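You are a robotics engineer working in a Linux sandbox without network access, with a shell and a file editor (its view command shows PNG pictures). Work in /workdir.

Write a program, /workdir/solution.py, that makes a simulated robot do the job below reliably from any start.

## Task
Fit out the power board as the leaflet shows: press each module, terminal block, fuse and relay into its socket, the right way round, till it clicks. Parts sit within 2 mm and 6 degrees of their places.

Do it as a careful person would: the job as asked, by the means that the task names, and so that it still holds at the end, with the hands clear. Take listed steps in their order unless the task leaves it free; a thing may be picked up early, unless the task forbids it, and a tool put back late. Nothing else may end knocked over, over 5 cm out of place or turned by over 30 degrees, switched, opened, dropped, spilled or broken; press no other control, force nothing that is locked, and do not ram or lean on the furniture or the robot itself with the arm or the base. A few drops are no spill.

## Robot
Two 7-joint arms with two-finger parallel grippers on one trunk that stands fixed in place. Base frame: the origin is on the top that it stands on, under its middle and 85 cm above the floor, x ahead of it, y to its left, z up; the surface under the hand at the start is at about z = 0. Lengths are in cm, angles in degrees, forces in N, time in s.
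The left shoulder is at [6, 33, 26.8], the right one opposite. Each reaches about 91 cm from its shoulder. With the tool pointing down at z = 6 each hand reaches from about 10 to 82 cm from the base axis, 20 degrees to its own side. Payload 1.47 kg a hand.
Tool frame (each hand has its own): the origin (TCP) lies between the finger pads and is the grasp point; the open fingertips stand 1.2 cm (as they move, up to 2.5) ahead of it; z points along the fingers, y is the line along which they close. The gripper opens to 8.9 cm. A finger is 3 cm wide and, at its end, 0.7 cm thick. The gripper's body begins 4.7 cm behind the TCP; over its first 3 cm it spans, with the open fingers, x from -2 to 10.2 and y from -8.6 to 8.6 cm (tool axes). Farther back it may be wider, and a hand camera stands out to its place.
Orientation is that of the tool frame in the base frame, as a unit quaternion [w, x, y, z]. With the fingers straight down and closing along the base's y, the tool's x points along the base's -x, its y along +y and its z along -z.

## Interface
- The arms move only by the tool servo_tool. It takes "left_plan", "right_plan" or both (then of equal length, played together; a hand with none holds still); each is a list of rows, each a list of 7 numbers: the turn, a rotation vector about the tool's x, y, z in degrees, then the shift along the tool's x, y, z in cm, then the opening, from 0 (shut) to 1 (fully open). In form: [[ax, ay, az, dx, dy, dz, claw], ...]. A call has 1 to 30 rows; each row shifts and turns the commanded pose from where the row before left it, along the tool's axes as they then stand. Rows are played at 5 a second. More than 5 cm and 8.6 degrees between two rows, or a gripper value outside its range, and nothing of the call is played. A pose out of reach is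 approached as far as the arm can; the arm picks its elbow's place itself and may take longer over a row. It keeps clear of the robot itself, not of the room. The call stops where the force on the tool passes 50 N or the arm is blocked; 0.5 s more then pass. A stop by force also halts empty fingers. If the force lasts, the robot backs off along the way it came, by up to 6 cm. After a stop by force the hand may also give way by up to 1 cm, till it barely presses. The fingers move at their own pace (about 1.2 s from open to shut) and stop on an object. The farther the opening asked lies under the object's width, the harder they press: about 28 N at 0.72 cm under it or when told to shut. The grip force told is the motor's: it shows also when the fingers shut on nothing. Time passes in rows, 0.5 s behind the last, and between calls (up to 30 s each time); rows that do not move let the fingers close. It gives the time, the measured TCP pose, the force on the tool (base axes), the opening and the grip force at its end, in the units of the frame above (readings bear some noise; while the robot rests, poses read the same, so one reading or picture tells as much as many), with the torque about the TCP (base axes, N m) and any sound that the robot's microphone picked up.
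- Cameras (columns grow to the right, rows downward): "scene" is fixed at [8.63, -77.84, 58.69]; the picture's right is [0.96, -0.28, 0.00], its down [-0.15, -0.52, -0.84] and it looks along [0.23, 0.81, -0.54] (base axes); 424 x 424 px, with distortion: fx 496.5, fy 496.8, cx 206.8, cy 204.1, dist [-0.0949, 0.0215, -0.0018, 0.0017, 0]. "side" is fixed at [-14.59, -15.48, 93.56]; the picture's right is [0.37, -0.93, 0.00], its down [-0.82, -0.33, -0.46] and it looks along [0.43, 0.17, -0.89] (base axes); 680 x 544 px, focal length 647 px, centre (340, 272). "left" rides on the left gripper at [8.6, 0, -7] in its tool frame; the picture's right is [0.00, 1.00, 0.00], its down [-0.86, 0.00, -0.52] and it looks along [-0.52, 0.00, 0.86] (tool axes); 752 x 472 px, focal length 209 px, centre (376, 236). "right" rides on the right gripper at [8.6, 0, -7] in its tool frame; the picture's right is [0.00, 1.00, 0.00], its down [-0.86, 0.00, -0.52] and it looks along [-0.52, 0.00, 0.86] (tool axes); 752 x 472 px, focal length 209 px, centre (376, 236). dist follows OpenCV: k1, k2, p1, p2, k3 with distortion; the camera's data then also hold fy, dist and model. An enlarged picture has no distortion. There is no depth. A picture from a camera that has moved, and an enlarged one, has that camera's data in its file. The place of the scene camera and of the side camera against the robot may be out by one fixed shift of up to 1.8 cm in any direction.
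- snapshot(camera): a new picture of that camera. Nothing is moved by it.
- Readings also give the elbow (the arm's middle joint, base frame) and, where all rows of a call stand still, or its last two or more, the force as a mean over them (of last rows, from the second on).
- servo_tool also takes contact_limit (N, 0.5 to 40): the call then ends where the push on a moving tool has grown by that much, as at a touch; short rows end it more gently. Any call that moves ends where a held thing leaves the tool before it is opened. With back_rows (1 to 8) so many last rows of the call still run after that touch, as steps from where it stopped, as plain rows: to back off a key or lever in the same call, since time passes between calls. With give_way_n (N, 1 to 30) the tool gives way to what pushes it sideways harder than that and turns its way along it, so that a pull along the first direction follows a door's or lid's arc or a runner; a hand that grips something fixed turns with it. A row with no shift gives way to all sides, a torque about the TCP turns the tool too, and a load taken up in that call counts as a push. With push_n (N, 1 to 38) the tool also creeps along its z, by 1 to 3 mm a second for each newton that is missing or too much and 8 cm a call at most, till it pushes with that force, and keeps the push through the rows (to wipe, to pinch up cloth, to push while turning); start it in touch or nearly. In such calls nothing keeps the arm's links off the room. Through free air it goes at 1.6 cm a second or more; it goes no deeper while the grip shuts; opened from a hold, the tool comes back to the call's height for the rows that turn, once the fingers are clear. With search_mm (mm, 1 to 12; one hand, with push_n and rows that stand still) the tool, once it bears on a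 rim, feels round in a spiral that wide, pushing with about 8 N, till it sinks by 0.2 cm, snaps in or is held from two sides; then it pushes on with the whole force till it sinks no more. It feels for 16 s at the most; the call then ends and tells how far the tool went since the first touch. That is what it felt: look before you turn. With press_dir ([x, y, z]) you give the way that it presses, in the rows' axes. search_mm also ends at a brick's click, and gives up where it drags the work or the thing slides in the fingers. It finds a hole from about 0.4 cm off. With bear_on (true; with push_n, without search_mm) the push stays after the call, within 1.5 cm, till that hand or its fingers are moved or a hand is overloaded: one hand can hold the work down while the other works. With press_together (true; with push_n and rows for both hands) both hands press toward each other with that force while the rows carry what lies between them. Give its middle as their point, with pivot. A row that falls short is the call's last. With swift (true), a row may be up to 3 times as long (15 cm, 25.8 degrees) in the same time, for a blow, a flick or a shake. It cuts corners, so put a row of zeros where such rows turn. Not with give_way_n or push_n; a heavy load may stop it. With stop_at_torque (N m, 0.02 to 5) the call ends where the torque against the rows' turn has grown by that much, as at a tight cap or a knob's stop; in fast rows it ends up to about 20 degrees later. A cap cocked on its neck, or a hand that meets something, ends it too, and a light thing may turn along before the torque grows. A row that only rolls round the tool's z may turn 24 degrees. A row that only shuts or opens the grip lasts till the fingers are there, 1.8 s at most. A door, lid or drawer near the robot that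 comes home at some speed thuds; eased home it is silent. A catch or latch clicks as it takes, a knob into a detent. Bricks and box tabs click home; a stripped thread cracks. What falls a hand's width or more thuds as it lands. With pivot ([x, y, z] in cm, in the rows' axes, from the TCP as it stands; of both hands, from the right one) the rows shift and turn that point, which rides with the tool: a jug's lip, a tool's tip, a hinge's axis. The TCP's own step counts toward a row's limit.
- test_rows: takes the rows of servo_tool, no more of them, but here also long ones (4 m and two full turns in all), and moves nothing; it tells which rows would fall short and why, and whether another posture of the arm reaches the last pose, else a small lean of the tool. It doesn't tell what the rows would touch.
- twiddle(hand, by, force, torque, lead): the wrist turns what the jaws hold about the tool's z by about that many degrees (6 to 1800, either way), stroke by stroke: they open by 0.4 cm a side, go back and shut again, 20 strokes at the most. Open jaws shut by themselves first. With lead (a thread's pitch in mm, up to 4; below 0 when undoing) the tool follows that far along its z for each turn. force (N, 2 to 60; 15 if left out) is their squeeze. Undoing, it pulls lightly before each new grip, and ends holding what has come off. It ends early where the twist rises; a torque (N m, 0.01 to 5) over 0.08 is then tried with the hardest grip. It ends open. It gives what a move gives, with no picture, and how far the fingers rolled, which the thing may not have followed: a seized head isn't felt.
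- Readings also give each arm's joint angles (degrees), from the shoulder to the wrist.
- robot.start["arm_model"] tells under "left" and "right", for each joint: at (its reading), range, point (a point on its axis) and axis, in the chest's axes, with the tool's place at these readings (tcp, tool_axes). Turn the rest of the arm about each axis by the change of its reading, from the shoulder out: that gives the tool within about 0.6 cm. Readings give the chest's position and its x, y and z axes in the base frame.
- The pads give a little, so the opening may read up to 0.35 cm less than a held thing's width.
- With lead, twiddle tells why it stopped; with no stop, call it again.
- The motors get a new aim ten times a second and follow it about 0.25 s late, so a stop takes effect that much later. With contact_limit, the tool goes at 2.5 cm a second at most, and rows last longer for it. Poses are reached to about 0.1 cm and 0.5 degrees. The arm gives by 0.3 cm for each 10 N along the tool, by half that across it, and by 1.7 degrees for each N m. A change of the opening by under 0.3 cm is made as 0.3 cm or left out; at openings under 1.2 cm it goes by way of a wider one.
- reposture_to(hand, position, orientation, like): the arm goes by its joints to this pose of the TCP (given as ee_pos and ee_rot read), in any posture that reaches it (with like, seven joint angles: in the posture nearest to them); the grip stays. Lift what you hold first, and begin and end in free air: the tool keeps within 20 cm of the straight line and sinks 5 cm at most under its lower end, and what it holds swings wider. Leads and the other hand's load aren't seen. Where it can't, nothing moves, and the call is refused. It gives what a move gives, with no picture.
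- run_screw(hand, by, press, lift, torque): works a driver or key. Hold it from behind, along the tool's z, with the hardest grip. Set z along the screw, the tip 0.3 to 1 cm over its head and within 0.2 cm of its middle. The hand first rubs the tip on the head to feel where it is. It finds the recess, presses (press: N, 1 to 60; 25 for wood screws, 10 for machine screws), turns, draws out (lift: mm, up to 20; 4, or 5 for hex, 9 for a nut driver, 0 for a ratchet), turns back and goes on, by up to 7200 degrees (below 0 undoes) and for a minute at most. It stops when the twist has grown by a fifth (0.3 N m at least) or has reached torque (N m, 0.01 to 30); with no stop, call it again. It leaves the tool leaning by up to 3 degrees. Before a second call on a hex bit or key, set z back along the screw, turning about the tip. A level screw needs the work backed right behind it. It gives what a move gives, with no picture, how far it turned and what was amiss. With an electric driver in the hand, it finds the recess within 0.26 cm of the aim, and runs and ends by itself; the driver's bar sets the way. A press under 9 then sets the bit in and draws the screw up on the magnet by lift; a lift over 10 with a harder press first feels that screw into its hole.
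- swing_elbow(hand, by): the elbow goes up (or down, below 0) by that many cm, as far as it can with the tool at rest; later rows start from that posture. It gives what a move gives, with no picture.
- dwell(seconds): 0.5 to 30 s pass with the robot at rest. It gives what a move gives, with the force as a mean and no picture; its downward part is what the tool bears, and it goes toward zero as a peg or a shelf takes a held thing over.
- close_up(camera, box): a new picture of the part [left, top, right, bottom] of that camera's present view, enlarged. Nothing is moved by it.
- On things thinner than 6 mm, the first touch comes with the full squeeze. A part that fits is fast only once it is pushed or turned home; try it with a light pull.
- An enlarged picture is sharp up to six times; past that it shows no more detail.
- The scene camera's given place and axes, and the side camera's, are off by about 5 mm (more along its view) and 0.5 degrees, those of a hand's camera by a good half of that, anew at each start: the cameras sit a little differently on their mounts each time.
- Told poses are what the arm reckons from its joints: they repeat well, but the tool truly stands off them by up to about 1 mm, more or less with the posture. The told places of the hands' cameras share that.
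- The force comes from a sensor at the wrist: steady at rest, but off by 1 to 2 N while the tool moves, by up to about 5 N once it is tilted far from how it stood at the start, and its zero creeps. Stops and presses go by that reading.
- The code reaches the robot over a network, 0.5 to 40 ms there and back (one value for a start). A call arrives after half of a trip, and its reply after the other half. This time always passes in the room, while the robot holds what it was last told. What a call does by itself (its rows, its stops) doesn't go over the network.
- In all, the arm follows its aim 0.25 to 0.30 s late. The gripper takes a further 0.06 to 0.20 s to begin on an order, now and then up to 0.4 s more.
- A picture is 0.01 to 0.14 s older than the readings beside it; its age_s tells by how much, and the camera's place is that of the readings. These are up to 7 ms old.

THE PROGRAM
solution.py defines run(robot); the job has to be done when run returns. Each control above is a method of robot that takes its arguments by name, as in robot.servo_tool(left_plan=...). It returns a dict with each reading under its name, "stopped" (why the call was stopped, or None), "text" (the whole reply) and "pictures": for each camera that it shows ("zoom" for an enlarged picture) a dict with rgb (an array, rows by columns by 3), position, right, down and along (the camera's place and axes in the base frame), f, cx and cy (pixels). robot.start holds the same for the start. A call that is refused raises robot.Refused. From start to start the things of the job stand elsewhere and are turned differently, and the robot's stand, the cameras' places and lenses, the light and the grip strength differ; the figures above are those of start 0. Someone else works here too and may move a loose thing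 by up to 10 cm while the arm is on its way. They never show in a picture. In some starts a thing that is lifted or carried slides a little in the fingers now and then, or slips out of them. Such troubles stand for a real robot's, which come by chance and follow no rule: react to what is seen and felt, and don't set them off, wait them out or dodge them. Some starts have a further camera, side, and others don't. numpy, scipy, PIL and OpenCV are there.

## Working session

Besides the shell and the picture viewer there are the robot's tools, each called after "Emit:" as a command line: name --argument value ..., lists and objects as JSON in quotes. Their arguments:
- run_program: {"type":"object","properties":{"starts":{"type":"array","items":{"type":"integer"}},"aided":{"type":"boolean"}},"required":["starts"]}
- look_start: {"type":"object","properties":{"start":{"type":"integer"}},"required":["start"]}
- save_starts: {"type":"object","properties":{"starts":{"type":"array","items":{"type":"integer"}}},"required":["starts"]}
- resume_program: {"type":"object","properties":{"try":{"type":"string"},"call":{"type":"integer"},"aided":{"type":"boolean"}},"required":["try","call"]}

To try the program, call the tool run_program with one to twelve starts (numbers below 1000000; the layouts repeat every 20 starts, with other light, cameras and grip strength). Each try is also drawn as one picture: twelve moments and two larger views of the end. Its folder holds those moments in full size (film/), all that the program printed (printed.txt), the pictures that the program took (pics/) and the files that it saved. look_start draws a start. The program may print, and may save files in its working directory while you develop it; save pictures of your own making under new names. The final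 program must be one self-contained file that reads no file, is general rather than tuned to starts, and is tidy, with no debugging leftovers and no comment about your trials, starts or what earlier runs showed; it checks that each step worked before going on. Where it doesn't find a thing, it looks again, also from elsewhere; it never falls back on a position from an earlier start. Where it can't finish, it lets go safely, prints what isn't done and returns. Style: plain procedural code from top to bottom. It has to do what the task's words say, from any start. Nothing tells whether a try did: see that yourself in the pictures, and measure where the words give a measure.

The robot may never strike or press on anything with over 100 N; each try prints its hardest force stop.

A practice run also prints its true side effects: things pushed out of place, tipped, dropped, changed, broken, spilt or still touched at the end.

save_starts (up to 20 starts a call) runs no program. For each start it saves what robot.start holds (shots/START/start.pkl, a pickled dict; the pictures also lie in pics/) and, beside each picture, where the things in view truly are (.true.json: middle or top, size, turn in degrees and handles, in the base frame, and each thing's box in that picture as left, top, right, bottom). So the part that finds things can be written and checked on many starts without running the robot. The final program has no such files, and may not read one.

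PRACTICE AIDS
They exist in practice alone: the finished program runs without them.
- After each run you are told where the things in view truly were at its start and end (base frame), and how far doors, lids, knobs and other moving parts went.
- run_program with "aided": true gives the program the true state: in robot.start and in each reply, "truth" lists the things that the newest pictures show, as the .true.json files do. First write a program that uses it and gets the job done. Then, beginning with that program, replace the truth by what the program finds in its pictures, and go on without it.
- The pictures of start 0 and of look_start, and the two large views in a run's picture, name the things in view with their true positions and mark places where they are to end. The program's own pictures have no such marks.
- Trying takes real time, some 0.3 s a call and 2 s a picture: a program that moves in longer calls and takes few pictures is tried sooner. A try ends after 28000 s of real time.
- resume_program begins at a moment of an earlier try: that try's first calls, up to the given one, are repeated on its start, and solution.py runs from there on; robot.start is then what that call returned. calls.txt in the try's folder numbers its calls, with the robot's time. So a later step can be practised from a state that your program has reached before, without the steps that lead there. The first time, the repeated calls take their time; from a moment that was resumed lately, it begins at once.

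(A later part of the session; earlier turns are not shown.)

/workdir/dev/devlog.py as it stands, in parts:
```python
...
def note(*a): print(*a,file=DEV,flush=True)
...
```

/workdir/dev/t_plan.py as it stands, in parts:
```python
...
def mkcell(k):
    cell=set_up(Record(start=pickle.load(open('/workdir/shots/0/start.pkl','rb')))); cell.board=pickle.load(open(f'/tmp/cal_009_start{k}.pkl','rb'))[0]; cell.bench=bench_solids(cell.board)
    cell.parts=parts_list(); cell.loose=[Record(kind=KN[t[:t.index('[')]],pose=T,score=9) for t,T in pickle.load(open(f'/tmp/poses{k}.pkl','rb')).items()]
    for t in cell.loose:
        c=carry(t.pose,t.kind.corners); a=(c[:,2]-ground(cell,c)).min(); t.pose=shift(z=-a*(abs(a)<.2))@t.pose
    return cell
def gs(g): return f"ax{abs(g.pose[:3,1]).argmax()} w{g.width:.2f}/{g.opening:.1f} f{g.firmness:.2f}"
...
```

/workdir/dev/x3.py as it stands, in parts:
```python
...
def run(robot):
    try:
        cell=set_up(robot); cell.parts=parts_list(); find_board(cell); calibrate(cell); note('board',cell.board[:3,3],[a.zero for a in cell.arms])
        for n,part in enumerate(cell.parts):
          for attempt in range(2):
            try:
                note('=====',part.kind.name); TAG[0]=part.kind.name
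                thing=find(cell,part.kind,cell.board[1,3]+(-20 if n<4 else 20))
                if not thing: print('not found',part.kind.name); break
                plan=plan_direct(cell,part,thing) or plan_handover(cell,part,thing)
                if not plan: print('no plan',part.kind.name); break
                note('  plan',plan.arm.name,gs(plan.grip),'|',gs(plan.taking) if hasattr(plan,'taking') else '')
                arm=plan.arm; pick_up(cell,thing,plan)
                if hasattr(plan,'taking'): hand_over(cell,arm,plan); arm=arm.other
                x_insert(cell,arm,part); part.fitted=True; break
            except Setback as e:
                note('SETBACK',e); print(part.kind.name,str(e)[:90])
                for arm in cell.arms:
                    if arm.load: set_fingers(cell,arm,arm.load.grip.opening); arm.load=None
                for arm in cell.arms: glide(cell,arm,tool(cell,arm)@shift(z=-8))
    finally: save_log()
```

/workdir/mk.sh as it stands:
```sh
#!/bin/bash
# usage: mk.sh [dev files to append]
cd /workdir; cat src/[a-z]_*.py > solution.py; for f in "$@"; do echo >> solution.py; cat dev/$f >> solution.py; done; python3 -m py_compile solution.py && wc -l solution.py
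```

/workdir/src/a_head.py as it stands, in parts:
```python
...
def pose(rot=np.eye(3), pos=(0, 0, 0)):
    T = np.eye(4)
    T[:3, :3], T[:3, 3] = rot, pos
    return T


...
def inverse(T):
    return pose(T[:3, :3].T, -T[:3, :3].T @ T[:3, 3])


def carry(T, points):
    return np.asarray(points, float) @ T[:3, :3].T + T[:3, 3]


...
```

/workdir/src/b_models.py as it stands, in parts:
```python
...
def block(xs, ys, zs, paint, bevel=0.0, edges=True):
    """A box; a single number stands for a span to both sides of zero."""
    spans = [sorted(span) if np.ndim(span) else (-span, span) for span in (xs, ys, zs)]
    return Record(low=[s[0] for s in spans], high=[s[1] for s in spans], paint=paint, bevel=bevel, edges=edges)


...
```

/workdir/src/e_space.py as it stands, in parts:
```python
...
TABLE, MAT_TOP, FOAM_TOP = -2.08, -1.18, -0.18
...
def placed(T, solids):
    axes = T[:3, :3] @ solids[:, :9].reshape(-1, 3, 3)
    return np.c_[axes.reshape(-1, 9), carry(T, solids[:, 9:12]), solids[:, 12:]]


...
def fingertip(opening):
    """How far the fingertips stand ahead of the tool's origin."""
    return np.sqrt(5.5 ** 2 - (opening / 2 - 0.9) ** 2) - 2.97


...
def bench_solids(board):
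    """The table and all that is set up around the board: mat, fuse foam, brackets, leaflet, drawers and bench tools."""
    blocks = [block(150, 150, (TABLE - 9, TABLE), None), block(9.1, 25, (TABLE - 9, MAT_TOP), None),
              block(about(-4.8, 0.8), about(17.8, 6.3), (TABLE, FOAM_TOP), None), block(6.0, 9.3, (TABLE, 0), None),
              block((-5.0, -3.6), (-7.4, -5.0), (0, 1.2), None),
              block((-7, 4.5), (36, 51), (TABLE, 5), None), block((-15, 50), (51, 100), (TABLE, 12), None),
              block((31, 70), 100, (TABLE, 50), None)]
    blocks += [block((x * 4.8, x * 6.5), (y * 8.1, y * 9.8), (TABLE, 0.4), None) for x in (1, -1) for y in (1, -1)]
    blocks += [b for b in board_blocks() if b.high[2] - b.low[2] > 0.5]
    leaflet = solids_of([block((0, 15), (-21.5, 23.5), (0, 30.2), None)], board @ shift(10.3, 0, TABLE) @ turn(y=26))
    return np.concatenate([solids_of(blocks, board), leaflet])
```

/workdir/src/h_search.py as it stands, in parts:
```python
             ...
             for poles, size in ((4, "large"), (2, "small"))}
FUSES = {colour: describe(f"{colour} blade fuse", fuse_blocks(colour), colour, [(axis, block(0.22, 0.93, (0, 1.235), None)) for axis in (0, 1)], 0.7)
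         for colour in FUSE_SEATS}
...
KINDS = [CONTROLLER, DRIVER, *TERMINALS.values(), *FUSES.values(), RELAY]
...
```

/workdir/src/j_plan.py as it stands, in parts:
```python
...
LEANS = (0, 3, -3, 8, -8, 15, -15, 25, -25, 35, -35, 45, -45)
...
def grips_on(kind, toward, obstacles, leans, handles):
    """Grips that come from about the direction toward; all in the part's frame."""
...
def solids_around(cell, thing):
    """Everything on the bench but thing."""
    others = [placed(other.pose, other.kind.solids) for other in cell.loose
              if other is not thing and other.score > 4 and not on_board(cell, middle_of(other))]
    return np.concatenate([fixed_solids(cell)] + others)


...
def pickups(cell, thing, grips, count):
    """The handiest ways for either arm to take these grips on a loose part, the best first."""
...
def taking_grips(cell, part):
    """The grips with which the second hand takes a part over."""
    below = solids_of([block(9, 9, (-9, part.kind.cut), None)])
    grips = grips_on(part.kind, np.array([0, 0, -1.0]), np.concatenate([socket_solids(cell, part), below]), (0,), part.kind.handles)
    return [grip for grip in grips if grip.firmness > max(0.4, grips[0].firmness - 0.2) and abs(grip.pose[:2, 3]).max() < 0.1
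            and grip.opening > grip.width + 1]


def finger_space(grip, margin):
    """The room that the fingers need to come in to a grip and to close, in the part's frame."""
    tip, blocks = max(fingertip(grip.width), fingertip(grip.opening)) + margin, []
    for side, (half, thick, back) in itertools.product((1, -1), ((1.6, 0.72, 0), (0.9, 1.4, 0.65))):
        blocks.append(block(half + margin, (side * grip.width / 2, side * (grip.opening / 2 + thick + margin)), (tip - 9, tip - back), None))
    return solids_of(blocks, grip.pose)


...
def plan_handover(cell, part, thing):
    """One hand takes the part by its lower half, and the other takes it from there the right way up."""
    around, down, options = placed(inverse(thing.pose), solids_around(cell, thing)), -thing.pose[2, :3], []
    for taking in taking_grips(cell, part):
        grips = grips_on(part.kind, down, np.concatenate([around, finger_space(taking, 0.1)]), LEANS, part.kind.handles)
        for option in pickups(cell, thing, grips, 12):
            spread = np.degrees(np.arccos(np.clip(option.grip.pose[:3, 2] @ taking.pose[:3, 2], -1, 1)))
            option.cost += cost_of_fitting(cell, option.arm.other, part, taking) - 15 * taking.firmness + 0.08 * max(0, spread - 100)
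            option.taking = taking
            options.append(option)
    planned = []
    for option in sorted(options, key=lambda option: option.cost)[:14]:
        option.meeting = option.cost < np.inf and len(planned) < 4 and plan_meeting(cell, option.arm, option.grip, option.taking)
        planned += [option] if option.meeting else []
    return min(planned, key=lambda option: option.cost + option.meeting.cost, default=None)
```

View /tmp/m.png

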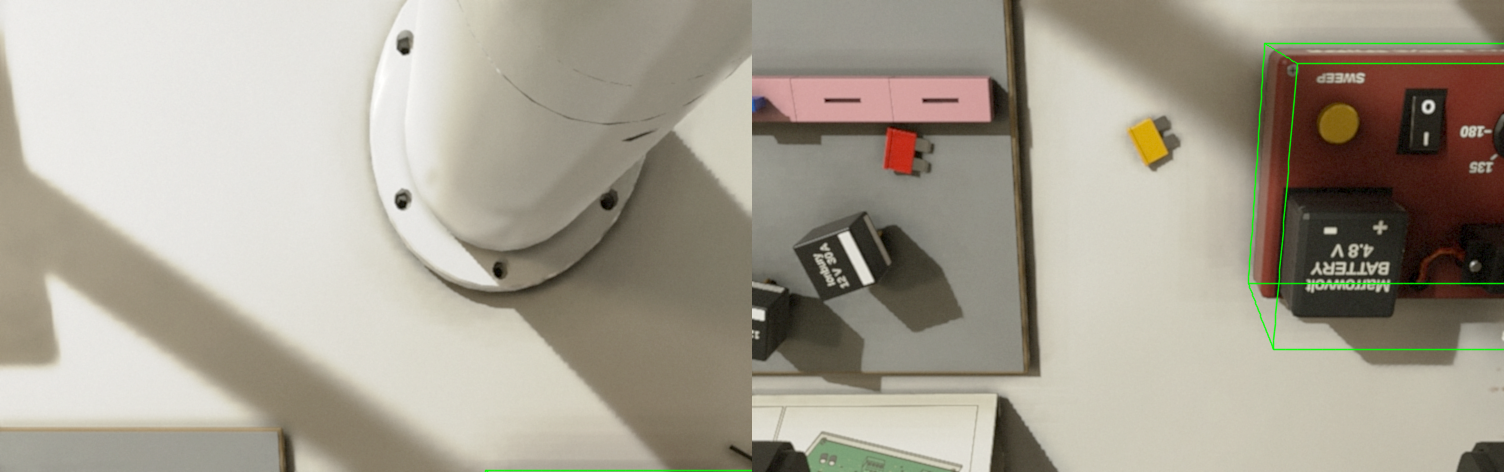

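```bash
cd /workdir && python3 - <<'E'
p='src/e_space.py'; s=open(p).read()
s=s.replace("block((-7, 4.5), (36, 51), (TABLE, 5), None), block((-15, 50), (51, 100), (TABLE, 12), None),",
"block((-7, 4.5), (36, 42), (TABLE, 2.2), None), block((-1.4, 3.6), (36.4, 42), (0, 4.1), None),\n              block((-7, 4.5), (42, 51), (TABLE, 5), None), block((-15, 50), (51, 100), (TABLE, 12), None),")
open(p,'w').write(s)
p='src/h_search.py'; s=open(p).read()
s=s.replace("for axis in (0, 1)], 0.7)","for axis in (0, 1)], 0.78)")
open(p,'w').write(s)
p='src/j_plan.py'; s=open(p).read()
s=s.replace("finger_space(taking, 0.1)","finger_space(taking, 0.07)")
open(p,'w').write(s)
E
cd dev; export OMP_NUM_THREADS=1 OPENBLAS_NUM_THREADS=1; time python3 t_plan.py
```

```text
21 red blad tilt  88  1.6s NONE [-2.414 20.122 -0.949]
21 yellow b tilt  87  4.2s H r ax1 w1.86/2.4 f0.14 lean  3 awk2.0 | ax0 w0.44/1.6 f0.71 meet [29. 18. 13.] c1.9
22 blue bla tilt  87  1.6s NONE [-10.314  13.207  -1.847]
22 yellow b tilt  88  2.0s NONE [-8.916 26.17  -1.845]
23 red blad tilt  88  1.2s NONE [-2.666 15.853 -0.952]
23 blue bla tilt  87  1.3s NONE [-17.68   10.265  -1.856]
23 yellow b tilt  86  2.2s NONE [-5.226 27.15  -1.859]
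24 red blad tilt  87  1.1s NONE [-2.224 18.164 -0.96 ]
24 blue bla tilt  88  3.4s H r ax1 w1.86/3.1 f0.14 lean  3 awk0.0 | ax0 w0.44/1.6 f0.71 meet [26. 21. 20.] c3.0
24 yellow b tilt  86  2.4s NONE [-8.56  26.876 -1.857]
25 yellow b tilt  89  2.1s NONE [-2.582 23.745 -0.936]
26 yellow b tilt  89  2.1s NONE [-9.675 25.968 -1.837]
27 red blad tilt  75  1.3s NONE [-10.176  17.79   -1.483]
27 yellow b tilt  86  2.1s NONE [-2.914 20.58  -0.957]
28 red blad tilt  89  3.6s H r ax1 w1.86/3.1 f0.31 lean  1 awk0.1 | ax0 w0.44/1.6 f0.71 meet [30. 20.  9.] c1.4
28 blue bla tilt  88  1.3s NONE [-10.316  15.138  -1.851]
28 yellow b tilt  87  4.0s H r ax1 w1.86/3.1 f0.27 lean  0 awk2.1 | ax0 w0.44/1.6 f0.71 meet [29. 18. 13.] c1.9
29 red blad tilt  86  4.0s H r ax1 w1.86/3.1 f0.24 lean  0 awk0.0 | ax0 w0.44/1.6 f0.71 meet [33. 21. 10.] c1.8
29 blue bla tilt  85  1.8s NONE [-8.694 12.831 -0.953]
29 yellow b tilt  87  2.1s NONE [-5.904 32.106 -1.86 ]
30 red blad tilt  86  1.5s NONE [-1.673 14.327 -0.961]
30 blue bla tilt 179  3.6s H r ax1 w1.86/3.1 f0.56 lean  0 awk0.0 | ax0 w0.44/1.6 f0.71 meet [37. 20. 20.] c5.3
30 yellow b tilt  87  3.8s H r ax1 w1.86/3.1 f0.28 lean  0 awk0.1 | ax0 w0.44/1.6 f0.71 meet [29. 18. 13.] c1.9
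real	1m42.212s
user	2m38.917s
sys	0m13.534s
```

```bash
cd /workdir/dev && cat > t_p2.py <<'E'
from t_plan import *
for k,n in ((21,4),(22,5),(22,6),(23,4),(23,5),(24,4),(25,6),(27,4),(29,5),(29,6)):
    cell=mkcell(k); part=cell.parts[n]; thing=[t for t in cell.loose if t.kind is part.kind][0]
    cell.loose=[t for t in cell.loose if KINDS.index(t.kind)>=n]
    print('==',k,part.kind.name,(inverse(cell.board)@thing.pose)[:3,3],(inverse(cell.board)@thing.pose)[:3,2])
    tk=taking_grips(cell,part)[0]
    around=placed(inverse(thing.pose), solids_around(cell, thing)); down=-thing.pose[2,:3]
    for obs in (around,np.concatenate([around, finger_space(tk, 0.07)])):
        G=grips_on(part.kind,down,obs,LEANS,part.kind.handles); print(len(G),len(pickups(cell,thing,G,12)))
        for g in G[:3:2]: print('   ',gs(g),carry(g.pose,(0,0,fingertip(g.width))),g.pose[:3,2])
E
export OMP_NUM_THREADS=1 OPENBLAS_NUM_THREADS=1; python3 t_p2.py
```

```text
== 21 red blade fuse [-2.382 20.403 -0.962] [-0.24  -0.97   0.043]
0 0
0 0
== 22 blue blade fuse [-10.202  13.455  -1.862] [-0.448 -0.893  0.051]
0 0
0 0
== 22 yellow blade fuse [-8.91  25.866 -1.853] [-0.15   0.988  0.028]
82 12
    ax1 w1.86/3.1 f0.62 [0.237 0.    0.611] [ 1.     0.    -0.028]
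    ax1 w1.86/3.1 f0.61 [0.252 0.    1.161] [ 1.     0.    -0.028]
0 0
== 23 red blade fuse [-2.952 15.992 -0.962] [ 0.871 -0.491  0.036]
56 12
    ax1 w1.86/3.1 f0.52 [0.275 0.    1.758] [ 0.999  0.    -0.036]
    ax1 w1.86/2.4 f0.52 [0.269 0.    1.558] [ 0.999  0.    -0.036]
0 0
== 23 blue blade fuse [-17.885  10.003  -1.874] [0.629 0.775 0.06 ]
96 12
    ax1 w1.86/3.1 f0.61 [-0.226  0.     0.604] [-0.998  0.    -0.06 ]
    ax1 w1.86/3.1 f0.60 [-0.193  0.     0.055] [-0.998  0.    -0.06 ]
12 0
    ax1 w1.86/3.1 f0.27 [-0.128  0.    -1.043] [-0.998  0.    -0.06 ]
    ax1 w1.86/2.4 f0.22 [-0.13   0.    -1.043] [-0.998  0.    -0.06 ]
== 24 red blade fuse [-2.202 18.44  -0.975] [-0.264 -0.963  0.052]
0 0
0 0
== 25 yellow blade fuse [-2.509 23.46  -0.941] [-0.24   0.971  0.019]
0 0
0 0
== 27 red blade fuse [-10.332  17.547  -1.558] [0.516 0.818 0.255]
0 0
0 0
== 29 blue blade fuse [-8.479 13.101 -0.979] [-0.575 -0.813  0.086]
96 12
    ax1 w1.86/3.1 f0.64 [-0.249  0.     0.596] [-0.996  0.    -0.086]
    ax1 w1.86/3.1 f0.63 [-0.296  0.     1.144] [-0.996  0.    -0.086]
0 0
== 29 yellow blade fuse [-5.92  32.389 -1.878] [ 0.444 -0.894  0.059]
88 12
    ax1 w1.86/3.1 f0.61 [-0.232  0.     0.604] [-0.998  0.    -0.059]
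    ax1 w1.86/3.1 f0.61 [-0.199  0.     0.055] [-0.998  0.    -0.059]
10 0
    ax1 w1.86/3.1 f0.27 [-0.134  0.    -1.043] [-0.998  0.    -0.059]
    ax1 w1.86/2.4 f0.23 [-0.135  0.    -1.043] [-0.998  0.    -0.059]
```

```bash
cd /workdir && ./mk.sh devlog.py x3.py
```

```text
1698 solution.py
```

Emit:
run_program --starts '[0,8]' --aided true

```text
start 0: the program crashed; ended at 48 s after 43 calls; force stops 0; side effects: none; picture: runs/010_start0/film.png
truly, at the start (base frame, cm): plug-in relay middle [30.0, 19.3, 2.7], turned 167.0 degrees; plug-in relay middle [31.4, 11.4, 2.7], turned 0.0 degrees; red blade fuse middle [17.0, 11.9, 0.9], turned -111.0 degrees; blue blade fuse middle [19.7, 10.1, 1.1], turned 24.0 degrees; yellow blade fuse middle [24.4, 18.0, 1.6], turned -95.0 degrees; small terminal block middle [19.9, -31.7, 1.0], turned -151.0 degrees; large terminal block middle [21.3, -15.8, 1.9], turned 164.0 degrees; driver module middle [33.2, -33.7, 1.0], turned -137.0 degrees; controller module middle [33.5, -19.8, 1.6], turned 83.0 degrees; relays drawer middle [66.9, 20.8, 30.7], slid to 0.0 (shut 0.0, open 11.8); boards drawer middle [66.8, 17.9, 35.0], slid to 0.0 (shut 0.0, open 11.8); fifth-lowest-row far-left drawer middle [66.9, 20.8, 26.2], slid to 0.0 (shut 0.0, open 11.8); terminals drawer middle [66.9, 14.9, 30.7], slid to 0.0 (shut 0.0, open 11.8); micro servo middle [65.8, 20.8, 21.1], turned -98.0 degrees; fifth-lowest-row second-from-left drawer middle [66.9, 14.9, 26.2], slid to 0.0 (shut 0.0, open 11.8); fourth-lowest-row far-left drawer middle [66.9, 20.8, 21.7], slid to 0.0 (shut 0.0, open 11.8)
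truly, at the end (base frame, cm): plug-in relay middle [30.0, 19.3, 2.7], turned 167.0 degrees; plug-in relay middle [31.4, 11.4, 2.7], turned 0.0 degrees; red blade fuse middle [17.0, 11.9, 0.9], turned -111.0 degrees; blue blade fuse middle [19.7, 10.1, 1.1], turned 24.0 degrees; yellow blade fuse middle [24.4, 18.0, 1.6], turned -95.0 degrees; small terminal block middle [19.9, -31.7, 1.0], turned -151.0 degrees; large terminal block middle [21.3, -15.8, 1.9], turned 164.0 degrees; driver module middle [33.2, -33.7, 1.0], turned -137.0 degrees; controller module middle [33.5, -19.8, 1.6], turned 83.0 degrees; power board middle [27.8, -3.0, 2.1], turned -90.0 degrees; grey project board middle [27.8, -3.0, 1.0], turned -90.0 degrees; power board leaflet middle [47.8, -3.0, 13.3], turned -90.0 degrees; mushroom button cap middle [62.1, -20.9, 21.5], turned -90.0 degrees
truly, parts that move: relays drawer slides from 0 (shut) to 118 (open) mm: 0 at the start, 0 to 0 on the way, 0 at the end; boards drawer slides from 0 (shut) to 118 (open) mm: 0 at the start, 0 to 0 on the way, 0 at the end; fifth-lowest-row far-left drawer slides from 0 (shut) to 118 (open) mm: 0 at the start, 0 to 0 on the way, 0 at the end; terminals drawer slides from 0 (shut) to 118 (open) mm: 0 at the start, 0 to 0 on the way, 0 at the end; fifth-lowest-row second-from-left drawer slides from 0 (shut) to 118 (open) mm: 0 at the start, 0 to 0 on the way, 0 at the end; fourth-lowest-row far-left drawer slides from 0 (shut) to 118 (open) mm: 0 at the start, 0 to 0 on the way, 0 at the end; servo horn turns from -92 (shut) to 92 (open) degrees: -0 at the start, -0 to -0 on the way, -0 at the end; nuts drawer slides from 0 (shut) to 118 (open) mm: 0 at the start, 0 to 0 on the way, 0 at the end
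Traceback (most recent call last):
  File "solution.py", line 1685, in run
    thing=find(cell,part.kind,cell.board[1,3]+(-20 if n<4 else 20))
  File "solution.py", line 1261, in find
    scan(cell, *strip)
    ~~~~^^^^^^^^^^^^^^
  File "solution.py", line 1190, in scan
    arm = cell.arms[y > 0]
          ~~~~~~~~~^^^^^^^
TypeError: list indices must be integers or slices, not numpy.bool

start 8: the program crashed; ended at 58 s after 48 calls; force stops 0; side effects: none; picture: runs/010_start8/film.png
truly, at the start (base frame, cm): plug-in relay middle [37.3, 26.2, 1.8], turned -55.0 degrees; plug-in relay middle [34.3, 11.1, 2.7], turned -27.0 degrees; red blade fuse middle [25.2, 15.2, 1.1], turned -76.0 degrees; blue blade fuse middle [17.5, 12.1, 0.2], turned -74.0 degrees; yellow blade fuse middle [19.5, 27.5, 0.2], turned 154.0 degrees; small terminal block middle [24.0, -27.0, 1.9], turned -103.0 degrees; large terminal block middle [21.4, -20.3, 1.9], turned -72.0 degrees; driver module middle [33.8, -25.7, 1.9], turned 41.0 degrees; controller module middle [31.2, -17.8, 1.6], turned -96.0 degrees; power board leaflet middle [48.0, -1.0, 13.3], turned -90.0 degrees; fifth-lowest-row far-left drawer middle [66.9, 20.8, 26.2], slid to 0.0 (shut 0.0, open 11.8); relays drawer middle [66.9, 20.8, 30.7], slid to 0.0 (shut 0.0, open 11.8); fourth-lowest-row far-left drawer middle [66.9, 20.8, 21.7], slid to 0.0 (shut 0.0, open 11.8); battery holder middle [64.6, 19.5, 15.4], turned -88.0 degrees; boards drawer middle [66.8, 17.9, 35.0], slid to 0.0 (shut 0.0, open 11.8); battery pack middle [29.1, 36.2, 4.6], turned -90.0 degrees
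truly, at the end (base frame, cm): plug-in relay middle [37.3, 26.2, 1.8], turned -55.0 degrees; plug-in relay middle [34.3, 11.1, 2.7], turned -27.0 degrees; red blade fuse middle [25.2, 15.2, 1.1], turned -76.0 degrees; blue blade fuse middle [17.5, 12.1, 0.2], turned -74.0 degrees; yellow blade fuse middle [19.5, 27.5, 0.2], turned 154.0 degrees; small terminal block middle [24.0, -27.0, 1.9], turned -103.0 degrees; large terminal block middle [21.4, -20.3, 1.9], turned -72.0 degrees; driver module middle [33.8, -25.7, 1.9], turned 41.0 degrees; controller module middle [31.2, -17.8, 1.6], turned -96.0 degrees; power board middle [27.8, -3.0, 2.1], turned -90.0 degrees; grey project board middle [27.8, -3.0, 1.0], turned -90.0 degrees; power board leaflet middle [48.0, -1.0, 13.3], turned -90.0 degrees
truly, parts that move: fifth-lowest-row far-left drawer slides from 0 (shut) to 118 (open) mm: 0 at the start, 0 to 0 on the way, 0 at the end; relays drawer slides from 0 (shut) to 118 (open) mm: 0 at the start, 0 to 0 on the way, 0 at the end; fourth-lowest-row far-left drawer slides from 0 (shut) to 118 (open) mm: 0 at the start, 0 to 0 on the way, 0 at the end; boards drawer slides from 0 (shut) to 118 (open) mm: 0 at the start, 0 to 0 on the way, 0 at the end; terminals drawer slides from 0 (shut) to 118 (open) mm: 0 at the start, 0 to 0 on the way, 0 at the end; fifth-lowest-row second-from-left drawer slides from 0 (shut) to 118 (open) mm: 0 at the start, 0 to 0 on the way, 0 at the end; servo horn turns from -92 (shut) to 92 (open) degrees: -0 at the start, -0 to -0 on the way, -0 at the end; fifth-lowest-row sixth-from-left drawer slides from 0 (shut) to 118 (open) mm: 0 at the start, 0 to 0 on the way, 0 at the end
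Traceback (most recent call last):
  File "solution.py", line 1685, in run
    thing=find(cell,part.kind,cell.board[1,3]+(-20 if n<4 else 20))
  File "solution.py", line 1261, in find
    scan(cell, *strip)
    ~~~~^^^^^^^^^^^^^^
  File "solution.py", line 1190, in scan
    arm = cell.arms[y > 0]
          ~~~~~~~~~^^^^^^^
TypeError: list indices must be integers or slices, not numpy.bool
```

```bash
cd /workdir && sed -i 's/arm = cell.arms\[y > 0\]/arm = cell.arms[int(y > 0)]/' src/i_find.py && python3 - <<'E'
p='dev/x3.py'; s=open(p).read()
s=s.replace("except Setback as e:\n                note('SETBACK',e)","except Exception as e:\n                import traceback; note('SETBACK',e if isinstance(e,Setback) else traceback.format_exc())")
open(p,'w').write(s)
E
./mk.sh devlog.py x3.py; cut -c1-200 runs/010_start0/dev.txt | tail -22
```

```text
1698 solution.py
#1 t2.0 follow<visit<park l  [30.99 55.02 32.81] q [  20  -43  -42  126  -27   90 -148]  
#2 t3.1 follow<visit<find_board r  [27.98 -6.01 28.02] q [  64  -26  -11  133   -5   73 -124]  
#5 t5.9 follow<visit<board_sightings r  [32.6  -2.69 19.98] q [  64  -11  -14  133   -3   58 -129]  
#9 t9.2 follow<visit<board_sightings r  [ 28.04 -15.62  15.31] q [   2  -45   18  169   52   58 -104]  
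#12 t12.8 follow<visit<board_sightings r  [27.97 -0.44 17.52] q [ 31   8  33 117 -15  80 -20]  
#15 t15.8 follow<visit<board_sightings r  [30.94 -2.71 17.45] q [ 50   6 -11 119  19  78  32]  
#18 t19.0 follow<visit<board_sightings r  [20.87  3.25 14.66] q [ 31  12  48 120 -23  77  88]  
#21 t21.9 follow<visit<park r  [ 39.84 -28.01  33.25] q [ 12 -17  15 120 -25  94  89]  
#22 t23.4 follow<visit<park r  [ 30.99 -55.03  32.81] q [-26 -29 -12 127  -6  82  99]  
#23 t26.2 follow<visit<board_sightings l  [32.62 -2.58 20.06] q [  30   -3   23  125    2   58 -128]  
#27 t30.1 follow<visit<board_sightings l  [38.85 -2.63 14.36] q [ 30   2  25 136 -53  35 -84]  
#28 t32.6 follow<visit<board_sightings l  [27.72  4.67 15.89] q [  22  -17   15  149 -137  -21    5]  
#31 t36.0 follow<visit<board_sightings l  [27.99 10.31 15.32] q [  58   -8  -40  145 -140  -39   76]  
#34 t38.9 follow<visit<board_sightings l  [ 33.02 -12.81  39.19] q [ 66 -20 -10 133 -88   9  44]  
#35 t41.1 follow<visit<board_sightings l  [27.97 -4.81 17.56] q [ 58  15   8 106 -12  82 -20]  
#38 t44.1 follow<visit<board_sightings l  [32.38 -2.67 20.05] q [ 73  14 -32 106  25  85  32]  
#41 t47.3 follow<visit<board_sightings l  [20.28 -9.83 17.39] q [ 54  19  28 103 -22  85  88]  
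board [27.86 -2.94  2.14] [array([ 0.14, -0.05,  0.01, -0.06, -0.08,  0.02,  0.04]), array([-0.09,  0.06, -0.04,  0.  ,  0.02, -0.  , -0.  ])]
===== controller module
```

Emit:
run_program --starts '[8]' --aided true

```text
start 8: the program ran to its end; ended at 740 s after 504 calls; force stops 1, the hardest at 50 N; side effects: none; picture: runs/011_start8/film.png
truly, at the start (base frame, cm): plug-in relay middle [37.3, 26.2, 1.8], turned -55.0 degrees; plug-in relay middle [34.3, 11.1, 2.7], turned -27.0 degrees; red blade fuse middle [25.2, 15.2, 1.1], turned -76.0 degrees; blue blade fuse middle [17.5, 12.1, 0.2], turned -74.0 degrees; yellow blade fuse middle [19.5, 27.5, 0.2], turned 154.0 degrees; small terminal block middle [24.0, -27.0, 1.9], turned -103.0 degrees; large terminal block middle [21.4, -20.3, 1.9], turned -72.0 degrees; driver module middle [33.8, -25.7, 1.9], turned 41.0 degrees; controller module middle [31.2, -17.8, 1.6], turned -96.0 degrees; power board leaflet middle [48.0, -1.0, 13.3], turned -90.0 degrees; fifth-lowest-row far-left drawer middle [66.9, 20.8, 26.2], slid to 0.0 (shut 0.0, open 11.8); relays drawer middle [66.9, 20.8, 30.7], slid to 0.0 (shut 0.0, open 11.8); fourth-lowest-row far-left drawer middle [66.9, 20.8, 21.7], slid to 0.0 (shut 0.0, open 11.8); battery holder middle [64.6, 19.5, 15.4], turned -88.0 degrees; boards drawer middle [66.8, 17.9, 35.0], slid to 0.0 (shut 0.0, open 11.8); battery pack middle [29.1, 36.2, 4.6], turned -90.0 degrees
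truly, at the end (base frame, cm): plug-in relay middle [31.3, 3.6, 4.6], turned -90.0 degrees; plug-in relay middle [31.3, -1.3, 4.1], turned -90.0 degrees; red blade fuse middle [27.1, 4.0, 3.3], turned 90.0 degrees; blue blade fuse middle [17.4, 12.1, 0.2], turned -74.0 degrees; yellow blade fuse middle [19.5, 27.5, 0.2], turned 154.0 degrees; small terminal block middle [22.2, -35.7, 0.6], turned 155.0 degrees; large terminal block middle [20.7, 1.4, 1.9], turned 162.0 degrees; driver module middle [31.1, -6.0, 3.3], turned -90.0 degrees; controller module middle [29.3, -10.2, 3.3], turned -91.0 degrees; power board middle [27.9, -3.0, 2.1], turned -90.0 degrees; grey project board middle [27.8, -3.0, 1.0], turned -90.0 degrees; power board leaflet middle [48.0, -1.0, 13.3], turned -90.0 degrees; servo horn middle [29.9, 42.8, 7.1], turned to -0.0 degrees (shut -92.0, open 92.0); alcohol dispenser dish middle [25.0, 75.0, 10.0], slid to -0.0 (shut 0.0, open 0.7); practice board middle [27.0, 54.0, 0.8], turned -86.0 degrees; servo angle dial middle [24.1, 43.8, 3.9], turned to -0.0 degrees (shut -90.0, open 90.0)
truly, parts that move: fifth-lowest-row far-left drawer slides from 0 (shut) to 118 (open) mm: 0 at the start, 0 to 0 on the way, 0 at the end; relays drawer slides from 0 (shut) to 118 (open) mm: 0 at the start, 0 to 0 on the way, 0 at the end; fourth-lowest-row far-left drawer slides from 0 (shut) to 118 (open) mm: 0 at the start, 0 to 0 on the way, 0 at the end; boards drawer slides from 0 (shut) to 118 (open) mm: 0 at the start, 0 to 0 on the way, 0 at the end; terminals drawer slides from 0 (shut) to 118 (open) mm: 0 at the start, 0 to 0 on the way, 0 at the end; fifth-lowest-row second-from-left drawer slides from 0 (shut) to 118 (open) mm: 0 at the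 start, 0 to 0 on the way, 0 at the end; servo horn turns from -92 (shut) to 92 (open) degrees: -0 at the start, -0 to -0 on the way, -0 at the end; fifth-lowest-row sixth-from-left drawer slides from 0 (shut) to 118 (open) mm: 0 at the start, 0 to 0 on the way, 0 at the end
large terminal block the large terminal block is not squarely between the fingers
large terminal block the large terminal block has shifted in the fingers
small terminal block the small terminal block has shifted in the fingers
small terminal block the left arm finds no way to the small terminal block
no plan blue blade fuse
yellow blade fuse the left arm was stopped on its way: stopped (left hand): the force on the tool passed its
yellow blade fuse the right arm finds no way to the yellow blade fuse
```

```bash
cd /workdir && awk '/===== controller/,/===== large/' runs/011_start8/dev.txt | cut -c1-330 | head -130
```

```text
===== controller module
#49 t62.1 follow<visit<park l  [33.38  2.25 27.55] q [ 43  -2  19 112 -23  86  76]  
#50 t64.1 follow<visit<park l  [30.83 54.98 32.81] q [  5 -36 -33 126 -19  85  68]  
#51 t69.8 follow<visit<scan r  [ 30.36 -22.94  27.23] q [  59  -43  -29  140  -14   86 -140]  
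   pose_in large terminal block [14] [ 21.4  -20.32   1.77] tilt 4 score 7.4 merit 0.41 lead 0.4
   pose_in small terminal block [14] [ 21.42 -20.32   2.28] tilt 56 score 4.5 merit 0.28 lead 0.2
   pose_in plug-in relay [14] [ 12.39 -32.01   1.65] tilt 53 score 3.3 merit 0.08 lead 0.3
   pose_in plug-in relay [14] [ 11.   -33.16   1.18] tilt 105 score 3.4 merit -0.00 lead 0.1
   pose_in controller module [15] [ 31.41 -17.81   1.55] tilt 16 score 13.7 merit 0.35 lead 1.8
   pose_in controller module [15] [ 31.14 -17.83   2.25] tilt 16 score 13.7 merit 0.37 lead 0.4
   pose_in driver module [15] [ 34.08 -25.77   1.39] tilt 1 score 5.1 merit 0.29 lead 0.1
   pose_in large terminal block [15] [ 21.39 -20.3    1.55] tilt 4 score 7.5 merit 0.41 lead 0.2
   pose_in small terminal block [15] [ 21.43 -20.28   2.29] tilt 123 score 4.7 merit 0.31 lead 0.2
   pose_in small terminal block [15] [ 24.09 -27.06   1.63] tilt 1 score 3.8 merit 0.34 lead 0.1
#55 t84.5 follow<visit<next_viewpoint r  [ 36.69 -19.84  12.78] q [ 53 -16 -28 149 -13  51 -25]  
#58 t87.1 follow<visit<next_viewpoint r  [ 32.52 -14.57  13.54] q [ 61 -13 -24 144  -9  59 -45]  
#59 t89.6 follow<visit<next_viewpoint r  [33.81 -7.88 12.09] q [  71  -10  -29  146   -7   43 -132]  
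   pose_in controller module [16, 17] [ 31.26 -17.84   1.6 ] tilt 1 score 30.0 merit 0.35 lead 23.1
   pose_in blue blade fuse [16, 17] [ 30.21 -17.95   1.79] tilt 93 score 3.4 merit 0.04 lead 0.3
  plan left ax1 w1.81/3.0 f0.90 tip [ 0.    0.   -0.47] z [ 0.  0. -1.] | 
#62 t95.6 follow<visit<park r  [ 30.98 -55.02  32.8 ] q [  20  -43  -42  125  -27   90 -148]  
#63 t97.9 set_fingers<pick_up<run l  [30.95 55.01 32.87] F [-0.4  0.1 -0.2] w 3.04 g 0.1 left joints allow a turn about the tool's z of: [300.0, -120.0] 
#64 t99.6 follow<visit<pick_up l  [39.69 16.68 32.72] q [ 38 -17   1 120 -22  84  30]  
#65 t103.3 follow<visit<pick_up l  [ 31.22 -17.76  11.03] q [  64   25   -1  104    1   50 -123]  
   track track<close_in v [18] sup 0.89 d(tool) [ 0.03  0.06 -0.03] [0. 0. 0.]
#68 t107.3 close_in<pick_up<run l {'contact_limit': 8} [ 31.12 -17.67   5.88] F [-0.1 -0.3 -0.3] w 3.04 g 0.0 left joints allow a turn about the tool's z of: [90.0, -330.0] 
   track track<close_in v [18, 19] sup 0.83 d(tool) [ 0.   -0.01 -0.02] [0. 0. 0.]
#71 t109.6 close_in<pick_up<run l {'contact_limit': 8} [ 31.26 -17.82   5.42] F [-0.3  0.1 -0.3] w 3.04 g 0.1 left joints allow a turn about the tool's z of: [90.0, -330.0] 
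#72 t111.3 grasp<pick_up<run l {'contact_limit': 3} [ 31.17 -17.69   3.59] F [-0.5  0.1  0.3] w 3.04 g 0.0 left joints allow a turn about the tool's z of: [90.0, -330.0] 
#73 t113.1 set_fingers<grasp<pick_up l  [ 31.16 -17.7    3.59] F [-0.4 -0.2  0.1] w 1.85 g 18.9 left joints allow a turn about the tool's z of: [90.0, -330.0] 
#74 t114.2 pick_up<run<<module> l  [ 31.14 -17.68   4.75] F [ 0.   0.1 -0.4] w 1.81 g 18.6 left joints allow a turn about the tool's z of: [90.0, -330.0] 
#75 t115.6 pick_up<run<<module> l  [ 31.24 -17.62  12.34] F [ 0.  -0.1  0.1] w 1.81 g 19.0 left joints allow a turn about the tool's z of: [60.0, -330.0] 
   track track<check_hold v [20] sup 0.66 d(tool) [0.01 0.01 0.01] [ 0.   0.2 -0. ]
#78 t118.2 follow<visit<line_up l  [ 29.19 -10.16  11.44] q [  71   12  -10  122    2   46 -120]  
   track track<check_hold v [21] sup 0.67 d(tool) [ 0.  0. -0.] [-0.   -0.1  -0.01]
#81 t121.8 line_up<x_insert<run l {'contact_limit': 8} [ 29.13 -10.15   7.11] F [-0.1 -0.1 -0.1] w 1.81 g 19.2 left joints allow a turn about the tool's z of: [60.0, -330.0] 
   track track<check_hold v [22] sup 0.65 d(tool) [ 0.  0. -0.] [-0.01  0.23 -0.02]
#85 t124.4 line_up<x_insert<run l {'contact_limit': 4} [ 29.27 -10.28   5.83] F [-0.3  0.2 -0.2] w 1.81 g 18.3 left joints allow a turn about the tool's z of: [60.0, -330.0] 
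  lined [ 0.07 -0.1   0.86  0.01  0.21  0.07] board shift [-0.    0.03  0.  ]
#86 t126.2 x_insert<run<<module> l {'contact_limit': 3} [ 29.19 -10.2    5.62] F [ 0.  -0.6  0.6] w 1.81 g 18.9 left joints allow a turn about the tool's z of: [60.0, -330.0] | stopped in row 6 (left hand): the force on the tool changed by as much as was asked; the commanded pose now lies on the row's line, as far along as the t
  touch [-0.01 -0.02  0.65  0.01  0.21  0.07]
#87 t135.1 x_insert<run<<module> l {'push_n': 8, 'search_mm': 3} [ 28.87 -10.11   5.56] F [-1.3  0.5  2.2] w 1.81 g 19.2 left joints allow a turn about the tool's z of: [60.0, -330.0] | the left tool went since the first touch: [-0.32, 0.11, 0.08] | stopped in row 3 (left hand): it sank and bears again, or is held from two sides
  searched [-0.3   0.03  0.59 -0.91 -0.48  0.3 ]
#90 t137.4 set_fingers<x_insert<run l  [ 28.95 -10.12   5.56] F [0.1 0.1 0.2] w 3.04 g 0.0 left joints allow a turn about the tool's z of: [60.0, -330.0] 
#91 t138.7 x_insert<run<<module> l  [ 28.99 -10.11   8.58] F [-0.2  0.   0.2] w 3.04 g 0.0 left joints allow a turn about the tool's z of: [60.0, -330.0] 
   track track<x_insert v [25] sup 0.07 d(tool) [-0.  -0.  -0.1] [0.03 0.05 0.01]
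  after [ 0.  -0.   0.1] [-0.03  0.05 -0.02]
#94 t141.4 set_fingers<x_insert<run l  [ 28.98 -10.11   8.54] F [-0.2 -0.1  0. ] w 0.0 g 21.2 left joints allow a turn about the tool's z of: [60.0, -330.0] 
#95 t142.4 x_insert<run<<module> l  [ 29.13 -10.09   6.89] F [-0.1 -0.2  0.1] w 0.0 g 21.4 left joints allow a turn about the tool's z of: [60.0, -330.0] 
#96 t144.4 x_insert<run<<module> l {'contact_limit': 3} [ 29.14 -10.1    6.55] F [-0.1  0.1  0.5] w 0.0 g 21.5 left joints allow a turn about the tool's z of: [60.0, -330.0] | stopped in row 7 (left hand): the force on the tool changed by as much as was asked; the commanded pose now lies on the row's line, as far along as the to
  ptouch [ 0.03  0.01 -0.62]
#97 t145.6 x_insert<run<<module> l  [ 29.15 -10.11   6.55] F [-0.1  0.1  2.6] w 0.0 g 21.9 left joints allow a turn about the tool's z of: [60.0, -330.0] 
  pstep [ 0.02  0.   -0.62]
#98 t146.8 x_insert<run<<module> l  [ 29.14 -10.15   6.47] F [-0.7  0.5  3.7] w 0.0 g 21.8 left joints allow a turn about the tool's z of: [60.0, -330.0] 
  pstep [ 0.04 -0.04 -0.54]
#99 t147.9 x_insert<run<<module> l  [ 29.15 -10.15   6.45] F [-0.8  1.   4.7] w 0.0 g 22.0 left joints allow a turn about the tool's z of: [60.0, -330.0] 
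  pstep [ 0.03 -0.04 -0.52]
#100 t149.1 x_insert<run<<module> l  [ 29.18 -10.18   6.42] F [-1.1  1.7  6.1] w 0.0 g 22.3 left joints allow a turn about the tool's z of: [60.0, -330.0] 
  pstep [-0.   -0.07 -0.49]
#101 t150.3 x_insert<run<<module> l  [ 29.19 -10.2    6.4 ] F [-1.7  2.9  8.4] w 0.0 g 22.1 left joints allow a turn about the tool's z of: [60.0, -330.0] 
  pstep [-0.01 -0.09 -0.47]
#102 t151.4 x_insert<run<<module> l  [ 29.16 -10.18   6.36] F [-1.6  1.5  8.3] w 0.0 g 22.4 left joints allow a turn about the tool's z of: [60.0, -330.0] 
  pstep [ 0.02 -0.07 -0.43]
#103 t152.6 x_insert<run<<module> l  [ 29.15 -10.2    6.33] F [-2.1  2.   9.4] w 0.0 g 22.1 left joints allow a turn about the tool's z of: [60.0, -330.0] 
  pstep [ 0.03 -0.09 -0.4 ]
#104 t153.8 x_insert<run<<module> l  [ 29.16 -10.26   6.3 ] F [-2.6  3.1 11.4] w 0.0 g 22.3 left joints allow a turn about the tool's z of: [60.0, -330.0] 
  pstep [ 0.02 -0.15 -0.37]
#105 t155.0 x_insert<run<<module> l  [ 29.17 -10.28   6.3 ] F [-2.3  3.4 12.5] w 0.0 g 22.2 left joints allow a turn about the tool's z of: [60.0, -330.0] 
  pstep [ 0.01 -0.17 -0.37]
#106 t156.2 x_insert<run<<module> l  [ 29.19 -10.28   6.23] F [-2.9  4.1 13.3] w 0.0 g 22.1 left joints allow a turn about the tool's z of: [60.0, -330.0] 
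  pstep [-0.01 -0.16 -0.3 ]
#107 t157.3 x_insert<run<<module> l  [ 29.2  -10.29   6.22] F [-3.1  4.6 14.5] w 0.0 g 22.2 left joints allow a turn about the tool's z of: [60.0, -330.0] 
  pstep [-0.02 -0.17 -0.29]
#108 t158.5 x_insert<run<<module> l  [ 29.21 -10.27   6.2 ] F [-3.5  4.5 15.7] w 0.0 g 22.2 left joints allow a turn about the tool's z of: [60.0, -330.0] 
  pstep [-0.03 -0.15 -0.27]
#109 t159.7 x_insert<run<<module> l  [ 29.21 -10.28   6.19] F [-4.5  6.6 18.6] w 0.0 g 22.6 left joints allow a turn about the tool's z of: [60.0, -330.0] 
  pstep [-0.03 -0.16 -0.26]
#110 t160.8 x_insert<run<<module> l  [ 29.21 -10.27   6.15] F [-5.3  8.  20.6] w 0.0 g 22.2 left joints allow a turn about the tool's z of: [60.0, -330.0] 
  pstep [-0.03 -0.15 -0.22]
#111 t162.0 x_insert<run<<module> l  [ 29.16 -10.15   8.09] F [-0.3 -0.1 -0.1] w 0.0 g 20.9 left joints allow a turn about the tool's z of: [60.0, -330.0] 
#112 t163.4 set_fingers<x_insert<run l  [ 29.17 -10.17   8.1 ] F [-0.2  0.2 -0.1] w 3.0 g 0.1 left joints allow a turn about the tool's z of: [60.0, -330.0] 
   track track<x_insert v [26] sup 0.22 d(tool) [-0.   -0.   -0.09] [-0.1  -0.14  0.  ]
  after [ 0.   -0.    0.09] [ 0.1  -0.14  0.  ]
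#115 t165.6 x_insert<run<<module> l  [ 29.21 -10.13  12.17] F [-0.4 -0.1 -0.2] w 3.0 g 0.1 left joints allow a turn about the tool's z of: [60.0, -300.0] 
===== driver module
#116 t167.1 follow<visit<next_viewpoint l  [ 35.96 -11.42  10.57] q [ 64  21  -9 111   4  48 -97]  
#119 t172.2 follow<visit<next_viewpoint l  [ 34.66 -20.03  11.46] q [63 34 -4 88  8 60 56]  
   pose_in driver module [27, 28] [ 33.77 -25.72   1.97] tilt 0 score 10.1 merit 0.28 lead 4.1
  plan left ax1 w0.90/2.1 f0.84 tip [0.   0.   0.41] z [ 0.  0. -1.] | 
#122 t177.3 set_fingers<pick_up<run l  [ 34.62 -20.02  11.42] F [-0.1  0.1 -0.2] w 2.08 g 0.0 left joints allow a turn about the tool's z of: [260.0, -130.0] 
#123 t178.9 follow<visit<pick_up l  [ 33.83 -25.76  11.93] q [64 42  2 75 -1 63 16]  
   track track<close_in v [29] sup 0.91 d(tool) [-0.02  0.03 -0.02] [0. 0. 0.]
#126 t183.0 close_in<pick_up<run l {'contact_limit': 8} [ 33.69 -25.71   6.47] F [-0.1 -0.2  0. ] w 2.08 g 0.1 left joints allow a turn about the tool's z of: [210.0, -180.0] 
   track track<close_in v [29, 30] sup 0.85 d(tool) [ 0.01  0.02 -0.03] [0. 0. 0.]
#129 t185.2 close_in<pick_up<run l {'contact_limit': 8} [ 33.79 -25.76   6.02] F [-0.2 -0.1  0. ] w 2.08 g 0.1 left joints allow a turn about the tool's z of: [210.0, -180.0] 
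#130 t187.0 grasp<pick_up<run l {'contact_limit': 3} [ 33.71 -25.8    4.48] F [-0.5 -0.1  0.3] w 2.08 g 0.0 left joints allow a turn about the tool's z of: [210.0, -180.0] 
#131 t188.4 set_fingers<grasp<pick_up l  [ 33.7  -25.8    4.47] F [-0.2 -0.1  0.1] w 0.92 g 28.0 left joints allow a turn about the tool's z of: [210.0, -180.0] 
#132 t189.5 pick_up<run<<module> l  [ 33.68 -25.8    5.76] F [ 0.  -0.3 -0.2] w 0.92 g 28.0 left joints allow a turn about the tool's z of: [210.0, -180.0] 
#133 t190.7 pick_up<run<<module> l  [ 33.8  -25.78  13.11] F [-0.3  0.3 -0.5] w 0.92 g 28.0 left joints allow a turn about the tool's z of: [210.0, -170.0] 
   track track<check_hold v [31] sup 0.44 d(tool) [-0.01  0.   -0.04] [ 0.    0.21 -0.  ]
#136 t195.5 follow<visit<line_up l  [30.96 -5.99 12.36] q [  67    7  -10  127    1   46 -123]  
   track track<check_hold v [32] sup 0.48 d(tool) [-0.  0. -0.] [ 0.    0.07 -0.  ]
#139 t199.1 line_up<x_insert<run l {'contact_limit': 8} [30.97 -5.95  7.85] F [-0.1  0.1 -0.3] w 0.88 g 27.3 left joints allow a turn about the tool's z of: [50.0, -340.0] 
   track track<check_hold v [33] sup 0.62 d(tool) [-0.02  0.01 -0.08] [0.01 0.27 0.01]
#143 t201.7 line_up<x_insert<run l {'contact_limit': 4} [30.94 -6.    6.57] F [0.1 0.4 0.5] w 0.88 g 28.0 left joints allow a turn about the tool's z of: [50.0, -340.0] 
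  lined [0.02 0.05 0.83 0.31 0.32 0.21] board shift [-0.03 -0.03  0.02]
#144 t203.2 x_insert<run<<module> l {'contact_limit': 3} [30.96 -6.01  6.45] F [-0.2  0.4  0.8] w 0.88 g 27.9 left joints allow a turn about the tool's z of: [60.0, -340.0] | stopped in row 5 (left hand): the force on the tool changed by as much as was asked; the commanded pose now lies on the row's line, as far along as the too
  touch [0.05 0.04 0.71 0.42 0.09 0.21]
#145 t212.3 x_insert<run<<module> l {'push_n': 8, 'search_mm': 3} [30.58 -6.    6.37] F [-1.8  0.7  1.9] w 0.88 g 27.6 left joints allow a turn about the tool's z of: [60.0, -340.0] | the left tool went since the first touch: [-0.4, 0.02, 0.0] | stopped in row 3 (left hand): it sank and bears again, or is held from two sides; th
  searched [-0.28  0.01  0.64 -0.49 -1.06  0.44]
#146 t213.5 x_insert<run<<module> l  [30.66 -6.03  6.39] F [-1.9  0.9  2.6] w 0.88 g 27.9 left joints allow a turn about the tool's z of: [60.0, -340.0] 
  step [-0.19 -0.02  0.66 -0.49 -1.17  0.44]
#147 t214.6 x_insert<run<<module> l  [30.68 -6.03  6.37] F [-1.9  1.7  4.2] w 0.88 g 28.3 left joints allow a turn about the tool's z of: [60.0, -340.0] 
  step [-0.17 -0.02  0.64 -0.49 -1.17  0.44]
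#148 t215.8 x_insert<run<<module> l  [30.7  -6.04  6.34] F [-2.5  2.4  6. ] w 0.88 g 27.9 left joints allow a turn about the tool's z of: [60.0, -340.0] 
  step [-0.15 -0.03  0.61 -0.5  -1.17  0.55]
#149 t217.0 x_insert<run<<module> l  [30.73 -6.03  6.28] F [-2.6  3.5  8.2] w 0.88 g 27.6 left joints allow a turn about the tool's z of: [60.0, -340.0] 
  step [-0.12 -0.02  0.55 -0.49 -1.17  0.44]
#150 t218.2 x_insert<run<<module> l  [30.73 -6.03  6.28] F [-1.9  3.4  8.4] w 0.88 g 27.8 left joints allow a turn about the tool's z of: [60.0, -340.0] 
  step [-0.11 -0.02  0.55 -0.5  -1.29  0.55]
#151 t219.3 x_insert<run<<module> l  [30.73 -6.04  6.28] F [-2.5  4.3 10.6] w 0.88 g 28.1 left joints allow a turn about the tool's z of: [60.0, -340.0] 
  step [-0.11 -0.03  0.55 -0.5  -1.4   0.55]
#152 t220.5 x_insert<run<<module> l  [30.73 -6.04  6.28] F [-3.1  5.1 12.7] w 0.88 g 28.5 left joints allow a turn about the tool's z of: [60.0, -340.0] 
  step [-0.11 -0.03  0.55 -0.49 -1.4   0.44]
#153 t221.7 x_insert<run<<module> l  [30.73 -6.05  6.27] F [-3.5  6.3 14.8] w 0.88 g 27.2 left joints allow a turn about the tool's z of: [60.0, -340.0] 
  step [-0.11 -0.04  0.54 -0.49 -1.4   0.44]
#154 t222.9 x_insert<run<<module> l  [30.7  -6.04  6.17] F [-5.7  7.6 17.5] w 0.88 g 27.4 left joints allow a turn about the tool's z of: [60.0, -340.0] 
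  step [-0.14 -0.03  0.44 -0.49 -1.29  0.32]
#155 t224.0 x_insert<run<<module> l  [30.7  -6.05  6.16] F [-5.8  7.7 17.7] w 0.88 g 28.2 left joints allow a turn about the tool's z of: [60.0, -340.0] 
  step [-0.14 -0.04  0.43 -0.49 -1.29  0.44]
```

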